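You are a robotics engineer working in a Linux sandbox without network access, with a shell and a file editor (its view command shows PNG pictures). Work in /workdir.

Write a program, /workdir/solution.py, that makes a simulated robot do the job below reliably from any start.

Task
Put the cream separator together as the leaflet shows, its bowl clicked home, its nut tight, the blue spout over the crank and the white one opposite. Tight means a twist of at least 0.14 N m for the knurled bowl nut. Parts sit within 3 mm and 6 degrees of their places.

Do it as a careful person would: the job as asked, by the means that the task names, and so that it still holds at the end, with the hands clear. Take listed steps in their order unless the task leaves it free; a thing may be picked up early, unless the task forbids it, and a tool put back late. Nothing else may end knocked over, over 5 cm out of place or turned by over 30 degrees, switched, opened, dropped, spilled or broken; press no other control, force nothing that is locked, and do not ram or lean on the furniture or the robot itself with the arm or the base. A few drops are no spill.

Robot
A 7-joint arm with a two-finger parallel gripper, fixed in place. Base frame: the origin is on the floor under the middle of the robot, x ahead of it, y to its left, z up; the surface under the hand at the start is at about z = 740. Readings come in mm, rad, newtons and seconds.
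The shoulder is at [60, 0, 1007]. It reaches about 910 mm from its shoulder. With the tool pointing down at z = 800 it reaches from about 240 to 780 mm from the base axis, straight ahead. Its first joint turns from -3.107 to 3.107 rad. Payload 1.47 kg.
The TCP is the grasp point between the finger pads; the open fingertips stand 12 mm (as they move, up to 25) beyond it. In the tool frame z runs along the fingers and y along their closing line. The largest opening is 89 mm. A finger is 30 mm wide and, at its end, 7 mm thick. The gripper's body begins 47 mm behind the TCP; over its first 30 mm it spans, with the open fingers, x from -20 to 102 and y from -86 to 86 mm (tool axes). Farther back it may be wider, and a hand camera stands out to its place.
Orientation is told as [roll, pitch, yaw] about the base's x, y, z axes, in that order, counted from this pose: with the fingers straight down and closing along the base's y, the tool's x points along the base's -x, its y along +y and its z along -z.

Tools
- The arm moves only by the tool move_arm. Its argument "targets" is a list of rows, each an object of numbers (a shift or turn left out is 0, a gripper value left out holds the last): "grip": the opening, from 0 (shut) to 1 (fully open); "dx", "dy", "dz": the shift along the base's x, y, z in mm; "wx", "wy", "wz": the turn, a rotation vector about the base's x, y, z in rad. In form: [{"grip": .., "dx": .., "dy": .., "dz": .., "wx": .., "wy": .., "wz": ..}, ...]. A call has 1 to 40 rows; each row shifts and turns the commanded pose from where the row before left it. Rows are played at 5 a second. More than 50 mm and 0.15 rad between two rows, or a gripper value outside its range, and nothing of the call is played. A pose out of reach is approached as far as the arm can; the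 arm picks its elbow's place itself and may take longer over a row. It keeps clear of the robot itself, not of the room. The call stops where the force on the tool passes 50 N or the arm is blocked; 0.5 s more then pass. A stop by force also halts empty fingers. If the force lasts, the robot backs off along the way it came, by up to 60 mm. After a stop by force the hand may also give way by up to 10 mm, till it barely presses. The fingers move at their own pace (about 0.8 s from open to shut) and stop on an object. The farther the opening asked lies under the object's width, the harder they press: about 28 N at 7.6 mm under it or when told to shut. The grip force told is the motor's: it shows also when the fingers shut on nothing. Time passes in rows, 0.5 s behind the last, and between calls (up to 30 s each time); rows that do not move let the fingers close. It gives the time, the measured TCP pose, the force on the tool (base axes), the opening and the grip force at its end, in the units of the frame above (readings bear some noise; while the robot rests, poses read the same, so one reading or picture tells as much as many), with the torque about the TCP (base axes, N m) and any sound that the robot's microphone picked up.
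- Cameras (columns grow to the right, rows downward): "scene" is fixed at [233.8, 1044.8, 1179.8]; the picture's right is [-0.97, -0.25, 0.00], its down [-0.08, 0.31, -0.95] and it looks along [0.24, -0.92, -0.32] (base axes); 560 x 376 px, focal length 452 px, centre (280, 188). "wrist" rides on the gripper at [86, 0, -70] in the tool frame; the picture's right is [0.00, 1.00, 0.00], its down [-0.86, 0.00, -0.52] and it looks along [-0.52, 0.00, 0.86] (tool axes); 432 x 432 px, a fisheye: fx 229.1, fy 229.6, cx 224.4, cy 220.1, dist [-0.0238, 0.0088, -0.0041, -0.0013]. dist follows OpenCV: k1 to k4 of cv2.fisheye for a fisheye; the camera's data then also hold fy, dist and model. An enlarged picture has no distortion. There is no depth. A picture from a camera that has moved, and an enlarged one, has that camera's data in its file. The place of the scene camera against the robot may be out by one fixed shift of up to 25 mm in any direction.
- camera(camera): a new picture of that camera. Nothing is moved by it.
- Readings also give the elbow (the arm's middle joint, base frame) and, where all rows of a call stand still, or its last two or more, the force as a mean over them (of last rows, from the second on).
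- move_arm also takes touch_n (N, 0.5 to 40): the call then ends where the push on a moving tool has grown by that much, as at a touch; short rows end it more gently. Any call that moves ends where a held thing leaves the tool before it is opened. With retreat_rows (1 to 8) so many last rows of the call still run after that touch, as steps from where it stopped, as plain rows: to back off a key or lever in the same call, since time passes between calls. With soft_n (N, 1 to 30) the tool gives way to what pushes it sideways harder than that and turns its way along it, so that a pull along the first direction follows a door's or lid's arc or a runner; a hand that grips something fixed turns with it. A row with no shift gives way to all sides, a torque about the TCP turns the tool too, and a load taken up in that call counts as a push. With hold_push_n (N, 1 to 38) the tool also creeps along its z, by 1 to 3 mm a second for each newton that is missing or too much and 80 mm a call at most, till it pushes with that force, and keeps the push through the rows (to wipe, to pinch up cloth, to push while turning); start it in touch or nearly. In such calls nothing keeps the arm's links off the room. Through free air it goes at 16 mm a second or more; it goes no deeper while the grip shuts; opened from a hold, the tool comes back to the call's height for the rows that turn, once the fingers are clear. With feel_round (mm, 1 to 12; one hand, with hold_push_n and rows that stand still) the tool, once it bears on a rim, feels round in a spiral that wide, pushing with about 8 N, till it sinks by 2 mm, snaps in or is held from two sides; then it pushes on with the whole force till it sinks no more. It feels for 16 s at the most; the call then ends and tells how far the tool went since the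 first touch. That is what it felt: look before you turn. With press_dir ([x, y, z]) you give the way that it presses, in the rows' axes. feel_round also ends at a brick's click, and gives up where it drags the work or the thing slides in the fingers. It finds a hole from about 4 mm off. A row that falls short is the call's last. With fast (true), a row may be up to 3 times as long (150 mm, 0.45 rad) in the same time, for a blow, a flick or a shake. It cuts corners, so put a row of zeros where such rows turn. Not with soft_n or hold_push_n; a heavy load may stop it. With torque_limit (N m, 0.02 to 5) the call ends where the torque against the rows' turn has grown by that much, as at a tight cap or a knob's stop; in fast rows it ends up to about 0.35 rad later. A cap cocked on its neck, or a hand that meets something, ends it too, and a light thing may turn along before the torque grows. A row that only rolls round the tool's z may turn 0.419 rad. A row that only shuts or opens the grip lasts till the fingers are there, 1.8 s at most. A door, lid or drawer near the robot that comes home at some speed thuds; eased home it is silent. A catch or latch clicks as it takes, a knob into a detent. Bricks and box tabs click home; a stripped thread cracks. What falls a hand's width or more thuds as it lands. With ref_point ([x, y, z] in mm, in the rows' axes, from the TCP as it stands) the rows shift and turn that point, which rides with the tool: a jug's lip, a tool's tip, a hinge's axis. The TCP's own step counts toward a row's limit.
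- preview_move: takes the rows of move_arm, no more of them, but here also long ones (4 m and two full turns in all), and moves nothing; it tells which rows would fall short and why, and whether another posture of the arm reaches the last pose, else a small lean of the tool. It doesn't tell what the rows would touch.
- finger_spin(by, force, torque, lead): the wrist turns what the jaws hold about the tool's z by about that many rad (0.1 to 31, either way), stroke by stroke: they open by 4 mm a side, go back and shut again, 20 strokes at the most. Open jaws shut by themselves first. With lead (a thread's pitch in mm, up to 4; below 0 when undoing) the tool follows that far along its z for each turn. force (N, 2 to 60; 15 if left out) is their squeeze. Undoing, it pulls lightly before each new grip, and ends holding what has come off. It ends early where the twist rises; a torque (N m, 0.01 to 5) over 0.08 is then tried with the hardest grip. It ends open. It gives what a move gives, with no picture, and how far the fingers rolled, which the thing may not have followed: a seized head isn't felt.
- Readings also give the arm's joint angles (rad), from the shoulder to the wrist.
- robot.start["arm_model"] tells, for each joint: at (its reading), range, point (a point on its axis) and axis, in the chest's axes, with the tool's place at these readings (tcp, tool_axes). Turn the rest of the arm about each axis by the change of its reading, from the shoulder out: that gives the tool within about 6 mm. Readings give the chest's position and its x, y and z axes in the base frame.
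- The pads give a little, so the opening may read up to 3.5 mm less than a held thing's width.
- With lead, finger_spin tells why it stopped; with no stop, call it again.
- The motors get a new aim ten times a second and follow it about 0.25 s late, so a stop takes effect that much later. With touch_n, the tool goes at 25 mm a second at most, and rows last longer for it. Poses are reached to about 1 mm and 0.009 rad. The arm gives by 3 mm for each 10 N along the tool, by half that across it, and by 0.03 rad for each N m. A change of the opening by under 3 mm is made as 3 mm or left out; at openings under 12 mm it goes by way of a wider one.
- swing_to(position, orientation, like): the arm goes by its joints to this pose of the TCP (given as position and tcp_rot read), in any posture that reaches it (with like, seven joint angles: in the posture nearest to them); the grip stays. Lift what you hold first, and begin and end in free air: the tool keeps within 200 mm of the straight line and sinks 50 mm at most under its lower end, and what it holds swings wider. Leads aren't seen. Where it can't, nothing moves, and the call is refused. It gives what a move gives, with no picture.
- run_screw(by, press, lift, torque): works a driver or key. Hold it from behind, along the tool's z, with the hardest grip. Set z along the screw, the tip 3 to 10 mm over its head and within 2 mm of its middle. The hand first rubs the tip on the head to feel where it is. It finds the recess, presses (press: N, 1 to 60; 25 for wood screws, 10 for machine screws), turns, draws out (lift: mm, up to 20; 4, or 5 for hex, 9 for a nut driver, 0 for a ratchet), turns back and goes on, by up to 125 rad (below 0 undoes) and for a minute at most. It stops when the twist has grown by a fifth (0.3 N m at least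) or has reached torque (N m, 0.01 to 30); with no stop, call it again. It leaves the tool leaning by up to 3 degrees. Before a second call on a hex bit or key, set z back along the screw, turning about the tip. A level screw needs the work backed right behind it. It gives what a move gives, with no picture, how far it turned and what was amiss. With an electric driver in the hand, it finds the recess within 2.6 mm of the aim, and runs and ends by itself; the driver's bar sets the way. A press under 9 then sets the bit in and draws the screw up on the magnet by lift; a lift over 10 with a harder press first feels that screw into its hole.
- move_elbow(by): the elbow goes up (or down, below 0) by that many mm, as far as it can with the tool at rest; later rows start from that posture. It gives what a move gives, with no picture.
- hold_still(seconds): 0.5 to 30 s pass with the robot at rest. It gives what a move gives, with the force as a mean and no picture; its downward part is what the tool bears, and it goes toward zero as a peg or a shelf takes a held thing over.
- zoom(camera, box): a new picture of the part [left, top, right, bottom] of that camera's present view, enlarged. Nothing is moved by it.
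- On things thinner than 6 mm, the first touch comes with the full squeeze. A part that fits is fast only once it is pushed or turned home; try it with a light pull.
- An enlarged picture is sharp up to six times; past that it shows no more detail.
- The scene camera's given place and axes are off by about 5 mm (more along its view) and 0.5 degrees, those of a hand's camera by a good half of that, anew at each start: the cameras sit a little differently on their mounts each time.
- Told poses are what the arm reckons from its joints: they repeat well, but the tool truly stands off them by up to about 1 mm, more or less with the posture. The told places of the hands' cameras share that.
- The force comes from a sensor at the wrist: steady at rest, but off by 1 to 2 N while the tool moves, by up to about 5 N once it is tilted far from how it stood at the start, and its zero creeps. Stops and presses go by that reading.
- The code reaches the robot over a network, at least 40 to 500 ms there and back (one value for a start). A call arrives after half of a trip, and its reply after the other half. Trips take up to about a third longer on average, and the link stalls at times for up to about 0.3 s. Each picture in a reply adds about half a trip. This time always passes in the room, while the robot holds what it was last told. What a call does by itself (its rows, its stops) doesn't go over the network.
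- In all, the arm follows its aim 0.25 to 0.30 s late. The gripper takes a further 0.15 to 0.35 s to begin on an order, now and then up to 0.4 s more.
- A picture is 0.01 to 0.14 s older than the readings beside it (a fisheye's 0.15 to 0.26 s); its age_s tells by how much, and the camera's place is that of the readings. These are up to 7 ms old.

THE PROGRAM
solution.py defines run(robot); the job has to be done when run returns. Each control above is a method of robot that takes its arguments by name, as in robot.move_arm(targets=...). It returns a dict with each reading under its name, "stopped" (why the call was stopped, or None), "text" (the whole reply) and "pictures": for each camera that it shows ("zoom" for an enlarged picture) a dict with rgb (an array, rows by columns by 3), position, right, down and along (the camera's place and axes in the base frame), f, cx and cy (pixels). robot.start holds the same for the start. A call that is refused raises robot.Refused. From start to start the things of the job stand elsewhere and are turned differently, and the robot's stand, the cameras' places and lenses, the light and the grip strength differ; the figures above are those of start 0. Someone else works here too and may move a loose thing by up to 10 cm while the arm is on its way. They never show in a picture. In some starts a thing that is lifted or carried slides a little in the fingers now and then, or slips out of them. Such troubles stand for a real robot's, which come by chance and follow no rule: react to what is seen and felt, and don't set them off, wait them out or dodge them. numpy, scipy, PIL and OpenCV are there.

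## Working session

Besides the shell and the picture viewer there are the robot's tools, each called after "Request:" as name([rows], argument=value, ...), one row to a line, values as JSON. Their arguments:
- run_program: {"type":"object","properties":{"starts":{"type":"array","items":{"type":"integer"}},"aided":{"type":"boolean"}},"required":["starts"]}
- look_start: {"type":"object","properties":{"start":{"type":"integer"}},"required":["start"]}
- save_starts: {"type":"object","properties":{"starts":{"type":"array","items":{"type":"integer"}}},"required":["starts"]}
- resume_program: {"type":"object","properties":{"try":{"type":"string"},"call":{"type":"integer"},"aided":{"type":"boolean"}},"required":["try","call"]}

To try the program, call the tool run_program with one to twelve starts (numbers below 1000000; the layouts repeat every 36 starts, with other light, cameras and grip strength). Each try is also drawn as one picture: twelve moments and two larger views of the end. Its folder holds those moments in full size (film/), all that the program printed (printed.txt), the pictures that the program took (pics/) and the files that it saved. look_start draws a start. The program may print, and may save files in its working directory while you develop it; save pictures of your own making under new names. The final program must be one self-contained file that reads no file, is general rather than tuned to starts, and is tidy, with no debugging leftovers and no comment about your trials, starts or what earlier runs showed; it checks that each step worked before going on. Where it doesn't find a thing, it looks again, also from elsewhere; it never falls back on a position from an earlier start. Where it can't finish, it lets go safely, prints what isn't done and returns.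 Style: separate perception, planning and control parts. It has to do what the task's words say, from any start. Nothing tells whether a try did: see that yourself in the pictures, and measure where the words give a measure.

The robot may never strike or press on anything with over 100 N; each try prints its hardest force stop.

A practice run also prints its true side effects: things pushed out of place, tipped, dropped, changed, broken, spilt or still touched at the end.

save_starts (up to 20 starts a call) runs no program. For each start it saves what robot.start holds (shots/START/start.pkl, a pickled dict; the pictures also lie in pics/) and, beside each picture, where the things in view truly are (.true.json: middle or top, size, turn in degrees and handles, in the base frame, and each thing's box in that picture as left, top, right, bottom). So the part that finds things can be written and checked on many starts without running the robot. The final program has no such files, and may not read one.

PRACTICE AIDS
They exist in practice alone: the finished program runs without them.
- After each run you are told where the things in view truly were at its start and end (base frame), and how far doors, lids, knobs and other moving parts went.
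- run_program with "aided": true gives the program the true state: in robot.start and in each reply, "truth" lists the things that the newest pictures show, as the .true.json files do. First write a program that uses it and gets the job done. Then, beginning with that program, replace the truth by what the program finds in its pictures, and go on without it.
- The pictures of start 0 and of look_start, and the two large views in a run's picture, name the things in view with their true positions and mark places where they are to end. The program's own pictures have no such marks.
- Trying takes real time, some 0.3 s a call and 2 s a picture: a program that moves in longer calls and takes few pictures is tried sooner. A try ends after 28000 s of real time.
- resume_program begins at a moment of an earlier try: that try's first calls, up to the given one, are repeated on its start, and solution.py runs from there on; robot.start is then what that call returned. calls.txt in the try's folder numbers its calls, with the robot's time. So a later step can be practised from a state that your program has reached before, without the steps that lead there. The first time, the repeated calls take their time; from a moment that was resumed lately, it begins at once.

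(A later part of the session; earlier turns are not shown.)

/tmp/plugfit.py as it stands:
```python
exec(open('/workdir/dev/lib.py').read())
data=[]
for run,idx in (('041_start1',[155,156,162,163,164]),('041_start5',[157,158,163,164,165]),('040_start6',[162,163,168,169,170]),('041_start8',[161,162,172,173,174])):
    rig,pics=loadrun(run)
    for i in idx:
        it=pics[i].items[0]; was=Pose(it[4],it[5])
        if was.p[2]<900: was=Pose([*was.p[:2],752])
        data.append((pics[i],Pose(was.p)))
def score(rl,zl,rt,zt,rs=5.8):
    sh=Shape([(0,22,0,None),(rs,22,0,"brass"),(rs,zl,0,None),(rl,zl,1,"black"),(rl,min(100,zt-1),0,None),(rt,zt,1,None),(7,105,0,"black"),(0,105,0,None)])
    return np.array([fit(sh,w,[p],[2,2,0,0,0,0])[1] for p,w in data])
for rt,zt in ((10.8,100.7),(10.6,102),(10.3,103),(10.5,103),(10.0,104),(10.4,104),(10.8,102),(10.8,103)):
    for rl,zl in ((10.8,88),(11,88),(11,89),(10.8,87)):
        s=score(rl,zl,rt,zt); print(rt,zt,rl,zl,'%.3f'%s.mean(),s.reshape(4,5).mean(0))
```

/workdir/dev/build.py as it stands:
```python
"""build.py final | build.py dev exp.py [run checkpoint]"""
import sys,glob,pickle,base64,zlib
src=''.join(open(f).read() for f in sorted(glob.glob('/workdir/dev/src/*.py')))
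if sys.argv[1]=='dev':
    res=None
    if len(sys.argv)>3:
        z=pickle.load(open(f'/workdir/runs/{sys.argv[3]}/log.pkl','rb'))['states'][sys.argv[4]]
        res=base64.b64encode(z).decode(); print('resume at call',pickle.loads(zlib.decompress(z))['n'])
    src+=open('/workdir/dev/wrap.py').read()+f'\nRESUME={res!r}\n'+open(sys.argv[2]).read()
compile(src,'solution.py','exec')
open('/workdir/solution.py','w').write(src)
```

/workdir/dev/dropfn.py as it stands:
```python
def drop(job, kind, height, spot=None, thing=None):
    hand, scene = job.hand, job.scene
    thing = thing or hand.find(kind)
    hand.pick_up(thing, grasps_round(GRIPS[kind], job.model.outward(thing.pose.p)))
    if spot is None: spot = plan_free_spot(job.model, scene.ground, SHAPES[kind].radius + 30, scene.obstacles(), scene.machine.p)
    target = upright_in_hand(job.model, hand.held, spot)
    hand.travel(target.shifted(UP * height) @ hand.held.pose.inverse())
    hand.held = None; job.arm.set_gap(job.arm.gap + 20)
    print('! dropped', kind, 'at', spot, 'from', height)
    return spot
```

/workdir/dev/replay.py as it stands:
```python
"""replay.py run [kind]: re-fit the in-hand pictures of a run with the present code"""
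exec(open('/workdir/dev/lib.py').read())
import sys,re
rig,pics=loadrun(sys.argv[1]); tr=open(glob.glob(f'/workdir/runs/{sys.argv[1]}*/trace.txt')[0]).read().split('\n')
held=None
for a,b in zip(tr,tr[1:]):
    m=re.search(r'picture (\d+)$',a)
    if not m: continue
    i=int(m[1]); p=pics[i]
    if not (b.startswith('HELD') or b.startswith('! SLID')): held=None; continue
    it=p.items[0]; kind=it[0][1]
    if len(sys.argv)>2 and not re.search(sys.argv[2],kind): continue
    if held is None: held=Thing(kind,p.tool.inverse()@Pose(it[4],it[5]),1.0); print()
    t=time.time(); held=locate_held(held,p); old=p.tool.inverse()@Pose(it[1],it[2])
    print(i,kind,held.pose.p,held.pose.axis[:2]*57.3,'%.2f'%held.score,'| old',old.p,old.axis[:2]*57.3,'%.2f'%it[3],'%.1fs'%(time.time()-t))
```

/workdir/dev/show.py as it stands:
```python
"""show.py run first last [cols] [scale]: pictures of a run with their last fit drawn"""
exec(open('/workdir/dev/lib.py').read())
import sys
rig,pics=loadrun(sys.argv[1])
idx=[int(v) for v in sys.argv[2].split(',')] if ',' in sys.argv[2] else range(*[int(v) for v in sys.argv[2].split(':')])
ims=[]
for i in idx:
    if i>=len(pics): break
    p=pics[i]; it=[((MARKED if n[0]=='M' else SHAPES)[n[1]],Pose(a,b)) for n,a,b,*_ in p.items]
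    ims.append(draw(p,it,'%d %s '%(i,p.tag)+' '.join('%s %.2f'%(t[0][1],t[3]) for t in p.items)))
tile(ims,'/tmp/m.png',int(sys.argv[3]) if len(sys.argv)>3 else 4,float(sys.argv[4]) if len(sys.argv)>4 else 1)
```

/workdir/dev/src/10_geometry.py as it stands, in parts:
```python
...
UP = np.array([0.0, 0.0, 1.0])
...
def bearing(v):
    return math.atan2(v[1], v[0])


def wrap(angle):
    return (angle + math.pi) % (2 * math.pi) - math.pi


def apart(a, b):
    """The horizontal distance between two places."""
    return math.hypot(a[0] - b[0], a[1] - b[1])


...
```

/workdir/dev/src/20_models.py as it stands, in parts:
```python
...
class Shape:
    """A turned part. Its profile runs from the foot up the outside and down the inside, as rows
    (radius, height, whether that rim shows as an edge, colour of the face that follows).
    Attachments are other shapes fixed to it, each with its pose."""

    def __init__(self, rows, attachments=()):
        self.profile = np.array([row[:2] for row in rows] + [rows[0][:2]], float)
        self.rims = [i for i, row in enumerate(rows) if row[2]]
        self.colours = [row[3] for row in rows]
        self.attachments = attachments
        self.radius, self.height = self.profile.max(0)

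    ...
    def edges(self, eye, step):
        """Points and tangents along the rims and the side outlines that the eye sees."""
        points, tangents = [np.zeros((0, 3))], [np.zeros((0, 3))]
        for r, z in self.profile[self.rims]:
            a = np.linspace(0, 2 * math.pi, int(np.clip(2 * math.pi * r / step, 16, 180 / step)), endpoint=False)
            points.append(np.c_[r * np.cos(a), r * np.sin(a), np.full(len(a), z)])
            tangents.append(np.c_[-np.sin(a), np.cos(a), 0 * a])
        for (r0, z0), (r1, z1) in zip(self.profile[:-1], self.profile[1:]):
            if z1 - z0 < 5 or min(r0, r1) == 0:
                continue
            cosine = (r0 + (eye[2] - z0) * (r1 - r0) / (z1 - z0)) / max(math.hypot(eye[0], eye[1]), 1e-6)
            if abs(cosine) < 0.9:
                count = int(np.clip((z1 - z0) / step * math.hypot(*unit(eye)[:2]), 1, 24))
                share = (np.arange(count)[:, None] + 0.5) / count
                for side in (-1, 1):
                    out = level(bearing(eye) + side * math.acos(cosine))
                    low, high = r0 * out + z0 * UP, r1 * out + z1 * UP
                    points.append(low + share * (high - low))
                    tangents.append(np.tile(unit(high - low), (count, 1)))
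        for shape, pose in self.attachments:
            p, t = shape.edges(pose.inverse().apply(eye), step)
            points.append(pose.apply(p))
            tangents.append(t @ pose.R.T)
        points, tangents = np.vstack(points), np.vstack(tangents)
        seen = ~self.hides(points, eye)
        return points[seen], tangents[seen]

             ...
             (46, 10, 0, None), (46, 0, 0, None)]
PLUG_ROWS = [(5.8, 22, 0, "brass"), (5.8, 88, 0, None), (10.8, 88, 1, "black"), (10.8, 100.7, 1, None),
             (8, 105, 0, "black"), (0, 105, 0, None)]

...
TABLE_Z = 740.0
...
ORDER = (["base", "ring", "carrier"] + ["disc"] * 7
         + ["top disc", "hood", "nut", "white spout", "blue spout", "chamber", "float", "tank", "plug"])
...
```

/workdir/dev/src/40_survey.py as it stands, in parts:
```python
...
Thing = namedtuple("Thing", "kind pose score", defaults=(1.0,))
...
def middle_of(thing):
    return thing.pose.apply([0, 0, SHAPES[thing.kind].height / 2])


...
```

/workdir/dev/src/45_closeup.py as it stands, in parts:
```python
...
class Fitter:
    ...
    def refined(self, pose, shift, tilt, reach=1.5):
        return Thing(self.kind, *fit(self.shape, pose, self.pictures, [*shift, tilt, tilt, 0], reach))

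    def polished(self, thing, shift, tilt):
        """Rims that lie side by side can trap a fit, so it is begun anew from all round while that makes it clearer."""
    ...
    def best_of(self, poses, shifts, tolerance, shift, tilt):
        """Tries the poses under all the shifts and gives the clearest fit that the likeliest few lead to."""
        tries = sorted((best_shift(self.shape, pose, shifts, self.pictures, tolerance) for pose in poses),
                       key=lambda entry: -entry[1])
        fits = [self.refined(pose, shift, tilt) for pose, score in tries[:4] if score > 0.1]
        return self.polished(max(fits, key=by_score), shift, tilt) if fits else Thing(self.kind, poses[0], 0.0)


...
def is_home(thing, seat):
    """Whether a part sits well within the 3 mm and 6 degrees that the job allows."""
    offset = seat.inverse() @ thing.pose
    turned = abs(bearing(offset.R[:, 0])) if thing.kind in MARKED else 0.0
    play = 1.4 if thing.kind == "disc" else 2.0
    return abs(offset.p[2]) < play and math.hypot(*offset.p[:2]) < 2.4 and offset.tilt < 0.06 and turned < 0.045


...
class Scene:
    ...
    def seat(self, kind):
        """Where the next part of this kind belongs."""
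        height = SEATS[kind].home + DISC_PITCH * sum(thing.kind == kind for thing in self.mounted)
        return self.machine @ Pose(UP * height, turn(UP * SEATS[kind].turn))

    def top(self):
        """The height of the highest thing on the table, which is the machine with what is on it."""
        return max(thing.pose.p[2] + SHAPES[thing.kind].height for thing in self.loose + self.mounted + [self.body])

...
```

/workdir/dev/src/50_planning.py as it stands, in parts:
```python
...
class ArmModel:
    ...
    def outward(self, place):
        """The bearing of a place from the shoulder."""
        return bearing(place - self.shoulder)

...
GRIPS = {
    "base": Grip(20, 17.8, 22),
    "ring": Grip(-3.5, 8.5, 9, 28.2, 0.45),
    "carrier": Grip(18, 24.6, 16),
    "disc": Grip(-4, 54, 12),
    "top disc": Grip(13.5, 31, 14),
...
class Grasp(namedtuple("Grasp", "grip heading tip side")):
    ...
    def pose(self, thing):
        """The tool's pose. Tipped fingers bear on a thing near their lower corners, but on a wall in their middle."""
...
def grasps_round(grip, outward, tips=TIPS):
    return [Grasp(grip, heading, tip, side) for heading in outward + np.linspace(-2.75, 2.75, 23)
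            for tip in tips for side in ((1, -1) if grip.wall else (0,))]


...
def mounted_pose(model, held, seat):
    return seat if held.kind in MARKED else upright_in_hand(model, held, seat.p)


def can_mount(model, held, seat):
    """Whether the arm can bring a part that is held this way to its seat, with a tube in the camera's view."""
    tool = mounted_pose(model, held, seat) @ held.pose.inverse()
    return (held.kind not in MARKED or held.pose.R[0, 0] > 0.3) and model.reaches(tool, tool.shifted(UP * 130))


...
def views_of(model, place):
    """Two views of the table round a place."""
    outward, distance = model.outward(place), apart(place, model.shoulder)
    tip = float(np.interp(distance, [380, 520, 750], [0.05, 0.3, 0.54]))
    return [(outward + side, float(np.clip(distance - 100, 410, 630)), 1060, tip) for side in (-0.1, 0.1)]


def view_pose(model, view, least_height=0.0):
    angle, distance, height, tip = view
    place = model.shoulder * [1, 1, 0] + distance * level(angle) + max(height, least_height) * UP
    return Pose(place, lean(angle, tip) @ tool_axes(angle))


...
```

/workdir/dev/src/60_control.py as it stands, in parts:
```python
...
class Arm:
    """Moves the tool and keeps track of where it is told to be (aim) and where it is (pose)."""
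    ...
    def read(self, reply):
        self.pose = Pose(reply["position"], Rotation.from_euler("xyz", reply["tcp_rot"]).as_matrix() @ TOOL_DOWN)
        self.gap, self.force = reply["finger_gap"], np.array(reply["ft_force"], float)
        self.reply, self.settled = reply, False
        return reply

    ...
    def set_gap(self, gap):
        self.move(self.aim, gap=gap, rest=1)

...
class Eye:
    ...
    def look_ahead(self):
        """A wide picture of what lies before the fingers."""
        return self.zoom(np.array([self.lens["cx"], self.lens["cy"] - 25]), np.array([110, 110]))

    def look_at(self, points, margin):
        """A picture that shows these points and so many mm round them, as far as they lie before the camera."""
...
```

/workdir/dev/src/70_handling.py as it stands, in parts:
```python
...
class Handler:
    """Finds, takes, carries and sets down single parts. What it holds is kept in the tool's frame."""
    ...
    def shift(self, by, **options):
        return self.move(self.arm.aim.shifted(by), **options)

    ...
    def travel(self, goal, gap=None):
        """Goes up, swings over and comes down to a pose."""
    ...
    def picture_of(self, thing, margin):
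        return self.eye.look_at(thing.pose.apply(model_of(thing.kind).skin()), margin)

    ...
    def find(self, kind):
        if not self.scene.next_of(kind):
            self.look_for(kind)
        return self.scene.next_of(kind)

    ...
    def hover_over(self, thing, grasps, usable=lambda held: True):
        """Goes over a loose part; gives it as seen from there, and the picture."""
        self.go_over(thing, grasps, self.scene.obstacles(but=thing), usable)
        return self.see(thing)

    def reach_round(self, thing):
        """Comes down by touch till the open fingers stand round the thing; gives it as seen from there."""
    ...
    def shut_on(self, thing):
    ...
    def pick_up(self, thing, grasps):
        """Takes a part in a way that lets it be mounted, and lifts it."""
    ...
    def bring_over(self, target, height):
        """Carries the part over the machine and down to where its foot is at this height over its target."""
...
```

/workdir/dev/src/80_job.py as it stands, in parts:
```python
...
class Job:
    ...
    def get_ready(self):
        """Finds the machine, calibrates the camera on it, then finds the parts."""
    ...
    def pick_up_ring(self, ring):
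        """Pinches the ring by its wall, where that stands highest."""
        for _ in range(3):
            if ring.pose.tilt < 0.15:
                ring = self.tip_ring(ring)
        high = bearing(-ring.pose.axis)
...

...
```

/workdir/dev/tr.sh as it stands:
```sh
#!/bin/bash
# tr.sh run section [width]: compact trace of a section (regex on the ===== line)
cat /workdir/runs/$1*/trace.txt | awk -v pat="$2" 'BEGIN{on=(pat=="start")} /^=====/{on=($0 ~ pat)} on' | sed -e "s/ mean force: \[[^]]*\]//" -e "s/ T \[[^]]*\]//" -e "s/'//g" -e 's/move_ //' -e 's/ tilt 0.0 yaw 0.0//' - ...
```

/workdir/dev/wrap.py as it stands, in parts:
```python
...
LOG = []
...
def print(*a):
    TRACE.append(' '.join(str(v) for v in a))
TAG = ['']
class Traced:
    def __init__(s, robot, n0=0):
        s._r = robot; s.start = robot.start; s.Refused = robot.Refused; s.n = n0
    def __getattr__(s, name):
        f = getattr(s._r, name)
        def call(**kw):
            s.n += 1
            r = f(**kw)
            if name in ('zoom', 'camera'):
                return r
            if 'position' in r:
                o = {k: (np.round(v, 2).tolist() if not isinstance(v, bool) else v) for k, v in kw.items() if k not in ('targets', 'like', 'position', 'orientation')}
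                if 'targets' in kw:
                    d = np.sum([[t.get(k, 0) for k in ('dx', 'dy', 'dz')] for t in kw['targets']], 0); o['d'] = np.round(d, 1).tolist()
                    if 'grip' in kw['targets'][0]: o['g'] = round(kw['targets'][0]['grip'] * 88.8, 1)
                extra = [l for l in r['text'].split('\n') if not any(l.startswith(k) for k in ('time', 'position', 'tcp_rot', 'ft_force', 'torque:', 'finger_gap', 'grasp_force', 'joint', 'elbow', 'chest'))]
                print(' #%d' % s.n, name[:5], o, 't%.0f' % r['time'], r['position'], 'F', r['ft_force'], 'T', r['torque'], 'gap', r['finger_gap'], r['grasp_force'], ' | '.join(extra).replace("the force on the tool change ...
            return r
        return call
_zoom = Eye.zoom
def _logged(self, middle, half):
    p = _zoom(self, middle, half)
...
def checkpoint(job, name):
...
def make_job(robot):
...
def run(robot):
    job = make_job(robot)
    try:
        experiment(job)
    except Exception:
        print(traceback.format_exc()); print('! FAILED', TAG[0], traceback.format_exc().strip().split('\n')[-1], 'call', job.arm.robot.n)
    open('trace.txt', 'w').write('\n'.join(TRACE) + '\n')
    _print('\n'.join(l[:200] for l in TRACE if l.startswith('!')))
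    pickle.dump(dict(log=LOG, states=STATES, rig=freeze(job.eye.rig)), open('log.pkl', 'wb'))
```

Request:
resume_program(try="041_start7", call=142)

```text
start 7: the program ran to its end; ended at 317 s after 74 calls; force stops 0; side effects: none; picture: runs/043_start7/film.png
truly, at the start (base frame, mm): bowl ring middle [368.0, 366.0, 753.0], turned -63.0 degrees; disc carrier middle [671.0, 393.0, 762.0], turned 111.0 degrees; separator disc middle [503.0, 545.0, 771.0], turned -90.0 degrees; separator disc middle [503.0, 475.0, 771.0], turned -90.0 degrees; separator disc middle [503.0, 405.0, 771.0], turned -90.0 degrees; separator disc middle [503.0, 335.0, 771.0], turned -90.0 degrees; separator disc middle [587.0, 545.0, 771.0], turned -90.0 degrees; separator disc middle [587.0, 475.0, 771.0], turned -90.0 degrees; separator disc middle [587.0, 405.0, 771.0], turned -90.0 degrees; top disc middle [587.0, 335.0, 777.0], turned -90.0 degrees; bowl hood middle [410.0, 525.0, 768.0], turned 3.0 degrees; skim milk spout middle [425.0, 80.0, 764.0], turned 138.0 degrees; cream spout middle [490.0, -412.0, 756.0], turned 174.0 degrees; float chamber middle [487.0, -176.0, 763.0], turned 167.0 degrees; milk float middle [689.0, 244.0, 750.0], turned -167.0 degrees; milk tank middle [791.0, -336.0, 784.0], turned 54.0 degrees
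truly, at the end (base frame, mm): bowl ring middle [530.0, 99.0, 874.0], turned -72.0 degrees; disc carrier middle [530.0, 101.0, 899.0], turned 119.0 degrees; separator disc middle [503.0, 545.0, 771.0], turned -90.0 degrees; separator disc middle [503.0, 475.0, 771.0], turned -90.0 degrees; separator disc middle [503.0, 405.0, 771.0], turned -90.0 degrees; separator disc middle [636.0, -100.0, 746.0], turned -158.0 degrees; separator disc middle [587.0, 545.0, 771.0], turned -90.0 degrees; separator disc middle [587.0, 475.0, 771.0], turned -90.0 degrees; separator disc middle [587.0, 405.0, 771.0], turned -90.0 degrees; top disc middle [587.0, 335.0, 777.0], turned -90.0 degrees; bowl hood middle [410.0, 525.0, 768.0], turned 3.0 degrees; skim milk spout middle [425.0, 80.0, 764.0], turned 138.0 degrees; cream spout middle [490.0, -412.0, 756.0], turned 174.0 degrees; float chamber middle [487.0, -176.0, 763.0], turned 167.0 degrees; milk float middle [689.0, 244.0, 750.0], turned -167.0 degrees; milk tank middle [791.0, -336.0, 784.0], turned 54.0 degrees
! dropped disc at [ 636. -100.  740.] from 30
! press 0 tips 740.7 F [0.3 0.2 0.5] gap 59.1
!   shut 52 tips 741.0 F [-0.6  0.2  2.7] gap 54.5 16.2
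!   lifted tips 744.6 F [-0.1  0.1  0.1] gap 47.5 0.0
! press 3 tips 740.6 F [-1.   0.7  5. ] gap 59.7
!   shut 52 tips 740.6 F [-2.3 -0.6  7.3] gap 53.5 15.5
!   lifted tips 752.1 F [-0.1 -0.1  0.3] gap 53.5 15.8
! press 7 tips 740.0 F [-1.1  0.9  9.8] gap 60.7
!   shut 52 tips 740.9 F [-4.7  0.5 13.4] gap 53.5 18.0
!   lifted tips 752.6 F [0. 0. 0.] gap 60.4 1.4
! press 7 tips 740.4 F [-4.5  1.7 11.7] gap 60.1
!   shut 48 tips 740.9 F [-2.3  2.1 12.2] gap 53.1 15.1
!   lifted tips 751.9 F [-0.3 -0.1 -0.4] gap 52.8 15.3
! press 11 tips 740.6 F [-6.4  2.7 18.5] gap 56.4
!   shut 50 tips 740.6 F [-2.7  1.9 17.6] gap 52.8 16.6
!   lifted tips 751.7 F [ 0.  -0.2  0.1] gap 52.8 16.6
```

```bash
cd /workdir && dev/tr.sh 043_start7 'press 7' 260 | head -32; python3 dev/show.py 043_start7 4,6,8,10,12,13 3 1
```

```text
===== press 7 52
 #187 {d: [-0.8, 0.7, -21.4]} t276 [636.0, -100.4, 779.3] F [-0.4, -0.1, 0.0] gap 58.7 0.1 
 #188 {touch_n: 2, d: [0.0, -0.0, -20.5]} t279 [636.7, -100.0, 761.9] F [-0.2, 0.0, 0.8] gap 58.7 0.1 TOUCH
 #189 {d: [0.0, 0.0, -7.0]} t281 [638.7, -99.7, 760.7] F [-1.1, 0.9, 9.8] gap 60.7 3.2 
! press 7 tips 740.0 F [-1.1  0.9  9.8] gap 60.7
 #190 {d: [0.0, 0.0, 0.0], g: 52.0} t282 [638.0, -100.2, 763.0] F [-4.7, 0.5, 13.4] gap 53.5 18.0
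!   shut 52 tips 740.9 F [-4.7  0.5 13.4] gap 53.5 18.0
 #191 {d: [0.0, 0.0, 19.0]} t285 [636.7, -100.0, 773.3] F [0.0, 0.0, 0.0] gap 60.4 1.4 the held thing left the tool; the commanded pose is now the measured one
!   lifted tips 752.6 F [0. 0. 0.] gap 60.4 1.4
p8  #193 {d: [0.0, 0.0, -9.0]} t286 [636.7, -99.8, 764.1] F [0.3, 0.1, 0.8] gap 51.5 0.3 
 #194 {d: [0.0, 0.0, 0.0], g: 59.0} t287 [636.7, -99.8, 764.1] F [0.1, 0.1, 0.2] gap 58.7 0.1
 #195 {d: [-0.2, -0.0, 34.8]} t288 [635.7, -100.1, 799.5] F [0.0, -0.1, 0.2] gap 58.7 0.0 
p9 SEE disc [636.86 -99.61 740.16] tilt 0.1 yaw 0.0 moved [0.26 0.47 0.  ] share 0.85
===== press 7 48
 #197 {d: [0.3, 0.5, -20.0]} t290 [636.3, -99.0, 778.9] F [-0.1, 0.0, 0.0] gap 58.7 0.1 
 #198 {touch_n: 2, d: [0.0, -0.0, -20.5]} t293 [636.8, -99.5, 761.6] F [0.1, -0.2, 0.5] gap 58.7 0.2 TOUCH
 #199 {d: [0.0, 0.0, -7.0]} t294 [637.3, -99.1, 761.2] F [-4.5, 1.7, 11.7] gap 60.1 3.3 
! press 7 tips 740.4 F [-4.5  1.7 11.7] gap 60.1
 #200 {d: [0.0, 0.0, 0.0], g: 48.0} t296 [638.8, -98.6, 763.0] F [-2.3, 2.1, 12.2] gap 53.1 15.1
!   shut 48 tips 740.9 F [-2.3  2.1 12.2] gap 53.1 15.1
 #201 {d: [0.0, 0.0, 19.0]} t298 [636.0, -99.4, 774.1] F [-0.3, -0.1, -0.4] gap 52.8 15.3 
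!   lifted tips 751.9 F [-0.3 -0.1 -0.4] gap 52.8 15.3
p10  #203 {d: [0.0, 0.0, -9.0]} t300 [636.5, -99.6, 764.6] F [-0.1, 0.1, 0.1] gap 52.8 15.2 
 #204 {d: [0.0, 0.0, 0.0], g: 59.0} t301 [636.5, -99.6, 764.6] F [0.1, -0.1, 0.2] gap 59.1 0.1
 #205 {d: [-0.0, 0.0, 34.5]} t302 [635.9, -99.3, 799.1] F [0.1, 0.1, 0.0] gap 59.1 0.1 
p11 SEE disc [636.62 -99.53 740.16] tilt 0.1 yaw 0.0 moved [-0.24  0.08  0.  ] share 0.87
```

View /tmp/m.png

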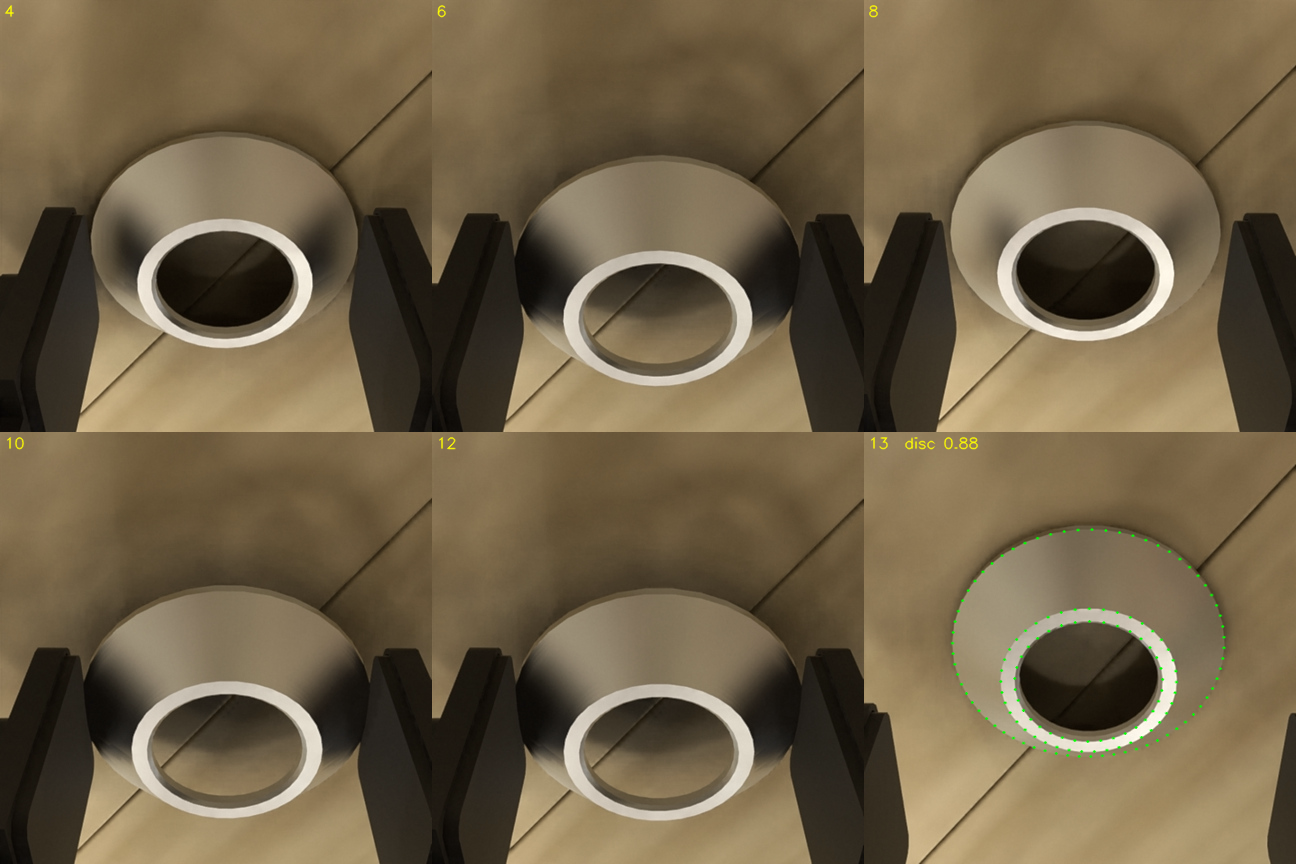

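```bash
cd /workdir
cat >> dev/dropfn.py <<'EOF'
def slip(job, kind, height, thing=None, side=(0, 0)):
    """pick up and let go while rising at 200 mm/s"""
    hand, scene, arm = job.hand, job.scene, job.arm
    thing = thing or hand.find(kind)
    thing, _ = hand.hover_over(thing, grasps_round(GRIPS[kind], job.model.outward(thing.pose.p)), lambda held: can_mount(job.model, held, scene.seat(kind)))
    hand.shut_on(hand.reach_round(thing))
    g = (arm.gap + 9) / 88.8; hand.held = None
    if height < 50:
        arm.shift(UP * height, step=5); arm.set_gap(g * 88.8); arm.shift(UP * 50)
    else:
        arm.shift(UP * 25, step=5)
        n = max(1, round((height - 25) / 40)); step = (height - 25) / n
        rows = [dict(dz=step)] * (n - 1) + [dict(dz=step, dx=side[0], dy=side[1], grip=g)] + [dict(dz=15, dx=side[0], dy=side[1])] * 2
        arm.read(arm.robot.move_arm(targets=rows)); arm.aim = arm.pose
    print('! slipped', kind, thing.pose.p, 'from', height)
    return thing
EOF
cat dev/dropfn.py > dev/exp5.py; cat >> dev/exp5.py <<'EOF'
def experiment(job):
    hand, scene, arm = job.hand, job.scene, job.arm
    discs = sorted([t for t in scene.loose if t.kind == 'disc'], key=lambda t: apart(t.pose.p, scene.machine.p))
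    for t, h in zip(discs, (250, 30, 200, 70, 150, 110, 230)):
        slip(job, 'disc', h, t); hand.picture_of(t, 60)
    t = slip(job, 'top disc', 180); hand.picture_of(t, 60)
    t = slip(job, 'plug', 120); hand.picture_of(t, 120)
    for view in views_of(job.model, discs[3].pose.p):
        hand.travel(view_pose(job.model, view, scene.top() + 75), Arm.OPENING); job.eye.look_ahead()
    checkpoint(job, 'dropped')
EOF
python3 dev/build.py dev dev/exp5.py 041_start7 2
```

```text
resume at call 142
```

Request:
resume_program(try="041_start7", call=142)

```text
start 7: the program ran to its end; ended at 360 s after 111 calls; force stops 0; side effects: none; picture: runs/044_start7/film.png
truly, at the start (base frame, mm): bowl ring middle [368.0, 366.0, 753.0], turned -63.0 degrees; disc carrier middle [671.0, 393.0, 762.0], turned 111.0 degrees; separator disc middle [503.0, 545.0, 771.0], turned -90.0 degrees; separator disc middle [503.0, 475.0, 771.0], turned -90.0 degrees; separator disc middle [503.0, 405.0, 771.0], turned -90.0 degrees; separator disc middle [503.0, 335.0, 771.0], turned -90.0 degrees; separator disc middle [587.0, 545.0, 771.0], turned -90.0 degrees; separator disc middle [587.0, 475.0, 771.0], turned -90.0 degrees; separator disc middle [587.0, 405.0, 771.0], turned -90.0 degrees; top disc middle [587.0, 335.0, 777.0], turned -90.0 degrees; bowl hood middle [410.0, 525.0, 768.0], turned 3.0 degrees; skim milk spout middle [425.0, 80.0, 764.0], turned 138.0 degrees; cream spout middle [490.0, -412.0, 756.0], turned 174.0 degrees; float chamber middle [487.0, -176.0, 763.0], turned 167.0 degrees; milk float middle [689.0, 244.0, 750.0], turned -167.0 degrees; milk tank middle [791.0, -336.0, 784.0], turned 54.0 degrees
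truly, at the end (base frame, mm): bowl ring middle [530.0, 99.0, 874.0], turned -72.0 degrees; disc carrier middle [530.0, 101.0, 899.0], turned 119.0 degrees; separator disc middle [503.0, 545.0, 771.0], turned -85.0 degrees; separator disc middle [504.0, 477.0, 772.0], turned -91.0 degrees; separator disc middle [503.0, 405.0, 771.0], turned -89.0 degrees; separator disc middle [504.0, 334.0, 771.0], turned -83.0 degrees; separator disc middle [634.0, 612.0, 746.0], turned -138.0 degrees; separator disc middle [584.0, 470.0, 772.0], turned -111.0 degrees; separator disc middle [589.0, 405.0, 771.0], turned -86.0 degrees; top disc middle [588.0, 336.0, 777.0], turned -92.0 degrees; bowl hood middle [410.0, 525.0, 768.0], turned 3.0 degrees; skim milk spout middle [425.0, 80.0, 764.0], turned 138.0 degrees; cream spout middle [490.0, -412.0, 756.0], turned 174.0 degrees; float chamber middle [487.0, -176.0, 763.0], turned 167.0 degrees; milk float middle [689.0, 244.0, 750.0], turned -167.0 degrees; milk tank middle [791.0, -336.0, 784.0], turned 54.0 degrees
! slipped disc [502.18 335.85 765.  ] from 250
! slipped disc [502.01 405.96 765.  ] from 30
! slipped disc [586.09 406.26 765.  ] from 200
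! slipped disc [502.08 476.1  765.  ] from 70
! slipped disc [585.9  476.21 765.  ] from 150
! slipped disc [502.02 546.02 765.  ] from 110
! slipped disc [585.91 546.17 765.  ] from 230
! slipped top disc [586.13 336.17 765.  ] from 180
! FAILED  <run_path>.Lost: a part has gone astray call 253
```

```bash
cd /workdir && tail -22 runs/044_start7/trace.txt | cut -c1-200 | grep -v "^ *File\|^    "; python3 dev/show.py 044_start7 2,5,8,11,14,17,20,23,24,25,26,27 4 0.8
```

```text
 #250 move_ {'d': [0.7, 0.5, -43.0]} t356 [586.7, 266.5, 895.0] F [-0.2, -0.1, 1.0] T [0.01, -0.05, -0.02] gap 39.9 0.1 
 #251 move_ {'touch_n': 4, 'd': [0.0, 0.0, -33.0]} t358 [587.2, 266.4, 861.2] F [0.1, 0.1, 0.3] T [-0.02, 0.01, 0.0] gap 39.9 0.0 
 #252 picture 25
SEE plug [580.96 262.73 752.  ] tilt 0.0 yaw 0.0 moved [-5.76 -3.81  0.  ] share 0.48
 #253 move_ {'d': [0.0, 0.0, 76.0]} t360 [585.9, 266.2, 936.9] F [0.1, -0.1, -0.8] T [0.01, 0.01, 0.0] gap 39.9 0.1 
Traceback (most recent call last):
<run_path>.Lost: a part has gone astray

! FAILED  <run_path>.Lost: a part has gone astray call 253
```

View /tmp/m.png

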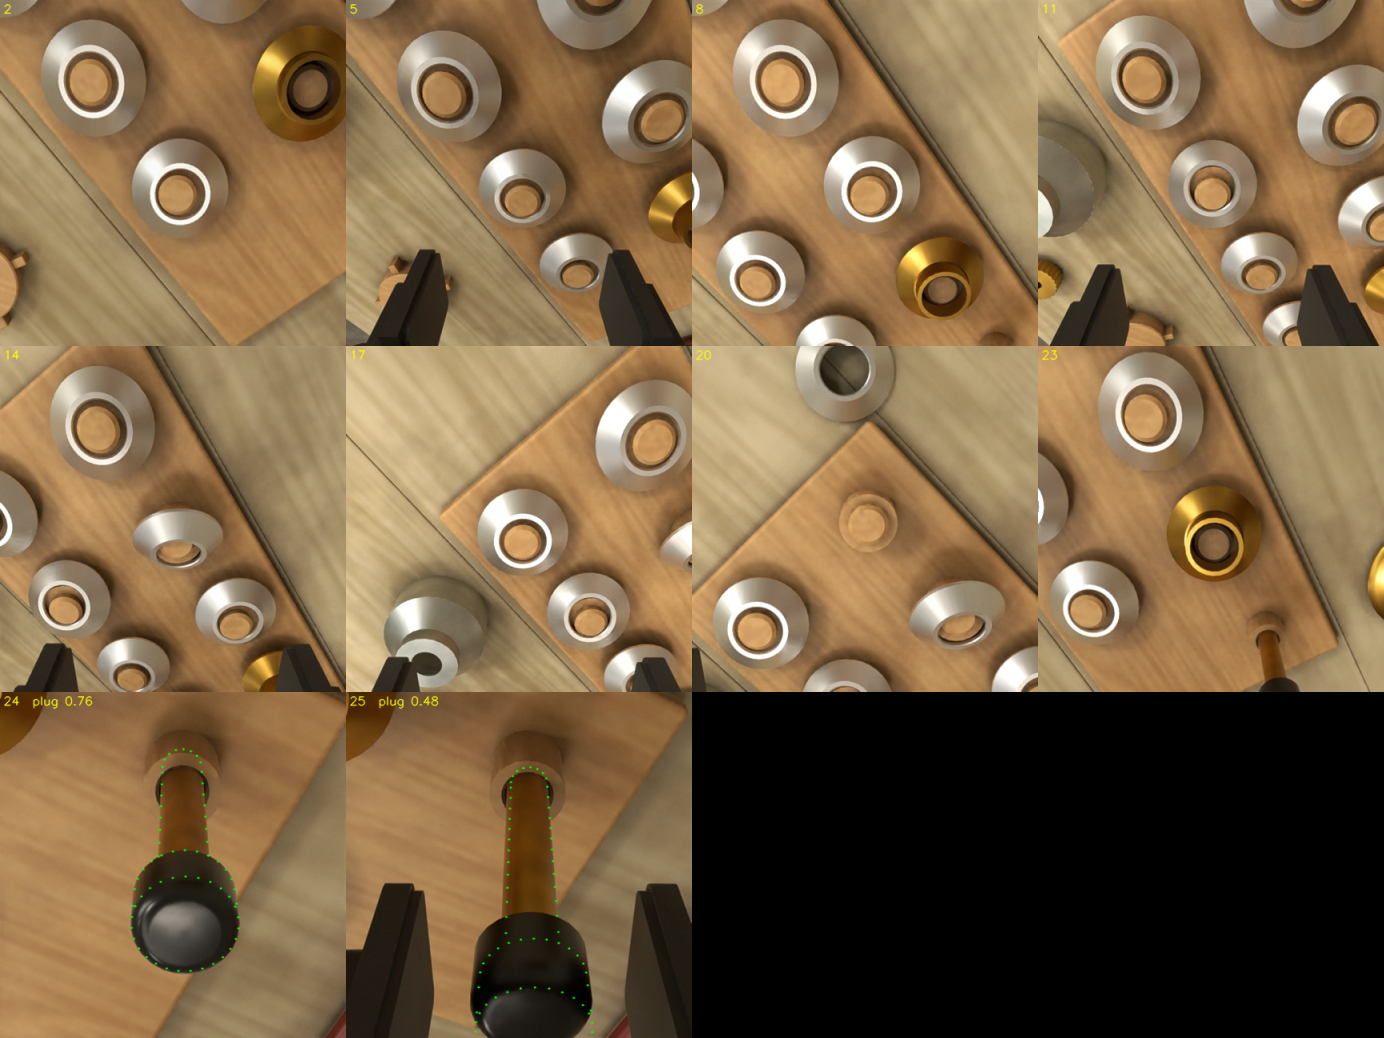

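```bash
cd /workdir && python3 - <<'EOF'
def sub(path, a, b):
    s=open(path).read(); assert s.count(a)==1,(path,a,s.count(a))
    open(path,'w').write(s.replace(a,b))
M='dev/src/20_models.py'
sub(M,'''    (radius, height, whether that rim shows as an edge, colour of the face that follows).
    Attachments are other shapes fixed to it, each with its pose."""''','''    (radius, height, rim, colour of the face that follows); a rim shows as no edge (0), as a sharp one (1),
    or being rounded only at its far side (2). Attachments are other shapes fixed to it, each with its pose."""''')
sub(M,'self.rims = [i for i, row in enumerate(rows) if row[2]]','self.rims = [row[:3] for row in rows if row[2]]')
sub(M,'''        for r, z in self.profile[self.rims]:
            a = np.linspace(0, 2 * math.pi, int(np.clip(2 * math.pi * r / step, 16, 180 / step)), endpoint=False)
''','''        for r, z, rim in self.rims:
            a = np.linspace(0, 2 * math.pi, int(np.clip(2 * math.pi * r / step, 16, 180 / step)), endpoint=False)
            a = a[(rim == 1) | (np.cos(a - bearing(eye)) < 0)]
''')
C='dev/src/45_closeup.py'
sub(C,'''        """Tries the poses under all the shifts and gives the clearest fit that the likeliest few lead to."""''',
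'''        """Tries the poses under all the shifts and gives the clearest fit that the first, or the likeliest few, lead to."""''')
sub(C,'''        fits = [self.refined(pose, shift, tilt) for pose, score in tries[:4] if score > 0.1]
        return self.polished(max(fits, key=by_score), shift, tilt) if fits else Thing(self.kind, poses[0], 0.0)
''','''        starts = poses[:1] + [pose for pose, score in tries[:4] if score > 0.1]
        best = max((self.refined(pose, shift, tilt) for pose in starts), key=by_score)
        return self.polished(best, shift, tilt) if tries[0][1] > 0.1 else best._replace(score=0.0)
''')
EOF
sed -i 's/(rt,zt,1,None)/(rt,zt,2,None)/; s/for rl,zl in ((10.8,88),(11,88),(11,89),(10.8,87))/for rl,zl in ((10.8,88),(11,88),(11,89),(10.8,89))/; s/for rt,zt in .*/for rt,zt in ((10.8,100.7),(10.8,100),(10.6,102),(10.3,102),(10.3,103),(10,103),(9.6,103.5),(10.8,101.5)):/' /tmp/plugfit.py; python3 /tmp/plugfit.py | sort -k5 -n -r | head -8
```

```text
10.3 103 11 89 0.847 [0.83 0.86 0.87 0.82 0.85]
10.3 103 10.8 89 0.844 [0.91 0.92 0.78 0.8  0.8 ]
10.6 102 10.8 88 0.843 [0.89 0.89 0.82 0.81 0.8 ]
10.8 101.5 11 88 0.839 [0.8  0.86 0.87 0.82 0.85]
10.6 102 10.8 89 0.838 [0.89 0.9  0.79 0.76 0.85]
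10.8 101.5 10.8 88 0.837 [0.89 0.89 0.81 0.8  0.8 ]
10.6 102 11 88 0.837 [0.79 0.86 0.87 0.82 0.86]
10 103 10.8 89 0.836 [0.8  0.88 0.83 0.81 0.86]
```

```bash
cd /workdir && python3 - <<'EOF'
def sub(path, a, b):
    s=open(path).read(); assert s.count(a)==1,(path,a,s.count(a))
    open(path,'w').write(s.replace(a,b))
sub('dev/src/20_models.py','''(5.8, 88, 0, None), (10.8, 88, 1, "black"), (10.8, 100.7, 1, None),
             (8, 105, 0, "black"), (0, 105, 0, None)]''','''(5.8, 88.5, 0, None), (10.9, 88.5, 1, "black"), (10.9, 100.5, 0, None),
             (10.4, 102.5, 2, None), (7, 104.5, 0, "black"), (0, 104.5, 0, None)]''')
EOF
python3 dev/refit.py 'plug' 040_start4 040_start6 041_start1 041_start5 041_start8 041_start9 044_start7 | cut -c1-82 | grep -v "^=="|paste - - ; for r in 041_start1 041_start9 040_start6; do python3 dev/replay.py $r 'plug' | cut -c1-170; done
```

```text
154 SEE plug [632.94  93.95 752.  ] tilt 0.0 yaw 0.0 sc 0.92 | old [632.79  93.9  	155 SEE plug [632.82  94.14 752.  ] tilt 0.0 yaw 0.0 sc 0.89 | old [632.56  94.08 
160 ON  plug [0.09 1.64 1.13] tilt 0.1 yaw -0.0 sc 0.87 True | old ON plug [-0.   	162 SEE plug [615.28  98.78 752.  ] tilt 0.0 yaw 0.0 sc 0.86 | old [615.08  98.65 
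163 SEE plug [615.25  98.86 752.  ] tilt 0.0 yaw 0.0 sc 0.88 | old [615.06  98.69 	168 ON  plug [0.52 1.49 1.56] tilt 0.2 yaw -0.0 sc 0.89 True | old ! OFF plug [0.4
170 ON  plug [-2.18  2.    1.29] tilt 1.2 yaw 0.0 sc 0.86 False | old ON plug [ 0.	155 SEE plug [588.53 105.35 752.  ] tilt 0.0 yaw 0.0 sc 0.93 | old [588.39 105.3  
156 SEE plug [588.25 105.52 752.  ] tilt 0.0 yaw 0.0 sc 0.90 | old [584.66 104.55 	162 ON  plug [0.28 2.76 0.62] tilt 1.4 yaw 0.0 sc 0.93 False | old ! OFF plug [0.1
164 ON  plug [-2.21  1.49  0.95] tilt 1.0 yaw 0.0 sc 0.92 False | old ON plug [ 0.	157 SEE plug [651.58 255.97 752.  ] tilt 0.0 yaw 0.0 sc 0.89 | old [651.37 255.9  
158 SEE plug [651.6  256.05 752.  ] tilt 0.0 yaw 0.0 sc 0.90 | old [651.34 255.95 	163 ON  plug [-0.08  2.13  1.24] tilt 0.9 yaw 0.0 sc 0.89 True | old ! OFF plug [0
165 ON  plug [-1.72 -0.06 -3.51] tilt 1.8 yaw 0.0 sc 0.90 False | old ON plug [ 0.	161 SEE plug [578.14 181.68 752.  ] tilt 0.0 yaw 0.0 sc 0.88 | old [577.97 181.57 
162 SEE plug [577.77 181.78 752.  ] tilt 0.0 yaw 0.0 sc 0.93 | old [581.57 184.48 	165 SEE plug [578.13 181.92 752.  ] tilt 0.0 yaw 0.0 sc 0.90 | old [577.3  181.2  
166 SEE plug [578.16 182.16 752.  ] tilt 0.0 yaw 0.0 sc 0.91 | old [573.5  178.48 	172 ON  plug [0.08 1.02 1.34] tilt 0.1 yaw 0.0 sc 0.91 True | old ! OFF plug [ 0.1
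174 ON  plug [-2.45  0.43  1.31] tilt 1.2 yaw 0.0 sc 0.92 False | old ON plug [ 0.	172 SEE plug [558.11 250.96 752.  ] tilt 0.0 yaw 0.0 sc 0.89 | old [558.   250.88 
173 SEE plug [558.3 251.1 752. ] tilt 0.0 yaw 0.0 sc 0.92 | old [552.64 245.24 753	176 SEE plug [558.02 250.81 752.  ] tilt 0.0 yaw 0.0 sc 0.89 | old [554.39 247.08 
177 SEE plug [558.3  251.19 752.  ] tilt 0.0 yaw 0.0 sc 0.92 | old [556.41 249.43 	180 SEE plug [558.21 250.85 752.  ] tilt 0.0 yaw 0.0 sc 0.91 | old [557.11 249.65 
181 SEE plug [558.   250.77 752.  ] tilt 0.0 yaw 0.0 sc 0.90 | old [556.8  249.6  	185 ON  plug [-1.    3.51  0.53] tilt 1.6 yaw 0.0 sc 0.91 False | old ! OFF plug [
187 ON  plug [-4.41  1.65 -2.22] tilt 3.0 yaw 0.0 sc 0.93 False | old ON plug [-0.	24 SEE plug [586.84 266.6  752.  ] tilt 0.0 yaw 0.0 sc 0.92 | old [586.72 266.54 7
25 SEE plug [586.8  266.39 752.  ] tilt 0.0 yaw 0.0 sc 0.93 | old [580.96 262.73 7	

157 plug [ -1.31  -0.86 109.54] [0.25 0.38] 0.91 | old [ -0.61  -0.86 107.88] [0.45 0.38] 0.80 0.4s
158 plug [ -1.34  -0.78 109.57] [0.19 0.3 ] 0.86 | old [ -0.69  -0.79 108.01] [0.4  0.26] 0.74 0.4s
159 plug [ -1.16  -0.7  109.51] [0.13 0.31] 0.88 | old [ -0.48  -0.72 107.88] [0.32 0.32] 0.75 0.0s
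160 plug [ -1.19  -0.73 109.52] [0.15 0.31] 0.88 | old [ -0.49  -0.72 107.85] [0.35 0.31] 0.75 0.0s
161 plug [ -1.14  -0.73 109.52] [0.11 0.31] 0.88 | old [ -0.46  -0.72 107.89] [0.31 0.3 ] 0.77 0.0s

182 plug [  2.     0.63 109.7 ] [-1.1 -0.5] 0.92 | old [  2.79   0.61 107.93] [-0.91 -0.49] 0.86 0.5s
183 plug [  1.1    0.64 112.  ] [-1.66 -0.51] 0.87 | old [  2.14   0.56 109.52] [-1.28 -0.63] 0.77 0.4s
184 plug [  1.29   0.6  111.78] [-1.66 -0.5 ] 0.90 | old [  2.08   0.6  109.81] [-1.35 -0.54] 0.80 0.0s

164 plug [ -0.41   0.33 109.02] [ 0.13 -0.31] 0.89 | old [ -0.34   0.32 108.85] [ 0.02 -0.3 ] 0.80 0.4s
165 plug [ -0.62   0.3  109.15] [ 0.23 -0.42] 0.78 | old [ -1.99   0.27 112.29] [-0.73 -0.25] 0.72 0.3s
166 plug [ -0.34   0.37 109.17] [ 0.06 -0.37] 0.89 | old [ -1.46   0.33 111.82] [-0.77 -0.33] 0.74 0.0s
167 plug [ -0.36   0.36 109.21] [ 0.05 -0.36] 0.90 | old [ -1.22   0.32 111.28] [-0.65 -0.34] 0.74 0.0s
```

```bash
cd /workdir && python3 - <<'EOF'
def sub(path, a, b):
    s=open(path).read(); assert s.count(a)==1,(path,a,s.count(a))
    open(path,'w').write(s.replace(a,b))
sub('dev/src/45_closeup.py','''    return abs(offset.p[2]) < play and math.hypot(*offset.p[:2]) < 2.4 and offset.tilt < 0.06 and turned < 0.045''',
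'''    return abs(offset.p[2]) < play and apart(middle_of(thing), seat.p) < 2.4 and offset.tilt < 0.06 and turned < 0.045''')
W='dev/wrap.py'
sub(W,'''            s.n += 1
            r = f(**kw)
''','''            s.n += 1
            fire = False
            if name == 'move_arm' and FAULT['job'] and FAULT['job'].hand and FAULT['job'].hand.held and FAULT['left'] is not None:
                rows = kw['targets']
                for k, row in enumerate(rows):
                    FAULT['left'] -= np.linalg.norm([row.get(c, 0) for c in ('dx', 'dy', 'dz')])
                    if FAULT['left'] < 0:
                        g = (FAULT['job'].arm.gap + 9) / 88.8
                        kw = dict(targets=rows[:k] + [dict(r_, grip=g) for r_ in rows[k:k + 2]] + [dict(dz=0.0)] * 2); fire = True; FAULT['left'] = None
                        break
            r = f(**kw)
            if fire:
                s.n += 1; r = dict(f(targets=[dict(grip=0.0), dict(dz=0.0)]), stopped='the held thing left the tool')
                print('! INJECTED', FAULT['job'].hand.held.kind, r['position'])
''')
sub(W,'''class Traced:
''','''FAULT = dict(job=None, left=None, plan=lambda kind: None)
_shut_on = Handler.shut_on
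def _shut(self, thing):
    _shut_on(self, thing); FAULT['left'] = FAULT['plan'](thing.kind) if apart(thing.pose.p, self.scene.machine.p) > 30 else None
Handler.shut_on = _shut
class Traced:
''')
sub(W,'''    job = make_job(robot)
''','''    job = FAULT['job'] = make_job(robot)
''')
EOF
cat > dev/exp6.py <<'EOF'
def experiment(job):
    if job.scene is None: job.get_ready()
    hand, scene, arm = job.hand, job.scene, job.arm
    rng = np.random.default_rng(int(scene.machine.p[0] * 1000))
    FAULT['plan'] = lambda kind: rng.uniform(40, 420)
    for thing in sorted(scene.loose, key=lambda t: ORDER.index(t.kind)):
        TAG[0] = thing.kind; print('=====', thing.kind); k = len(LOG)
        try:
            if thing.kind == 'ring': job.pick_up_ring(thing)
            else: hand.pick_up(thing, grasps_round(GRIPS[thing.kind], job.model.outward(thing.pose.p)))
            FAULT['left'] = min(FAULT['left'], 330)
            hand.bring_over(mounted_pose(job.model, hand.held, scene.seat(thing.kind)), 1000)
            FAULT['left'] = 0; hand.shift(UP)
        except (Lost, Trouble) as e:
            if hand.held: hand.held = None; arm.set_gap(88)
            place = getattr(e, 'place', thing.pose.p)
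            scene.loose = [t for t in scene.loose if apart(t.pose.p, thing.pose.p) > 30] + [thing]
            hand.travel(view_pose(job.model, views_of(job.model, place)[0], scene.top() + 75), 88)
            TAG[0] = 'after ' + thing.kind; job.eye.look_at(np.array([[*place[:2], TABLE_Z]]), 130)
    checkpoint(job, 'dropped')
EOF
python3 dev/build.py dev dev/exp6.py
```

```text
(no output)
```

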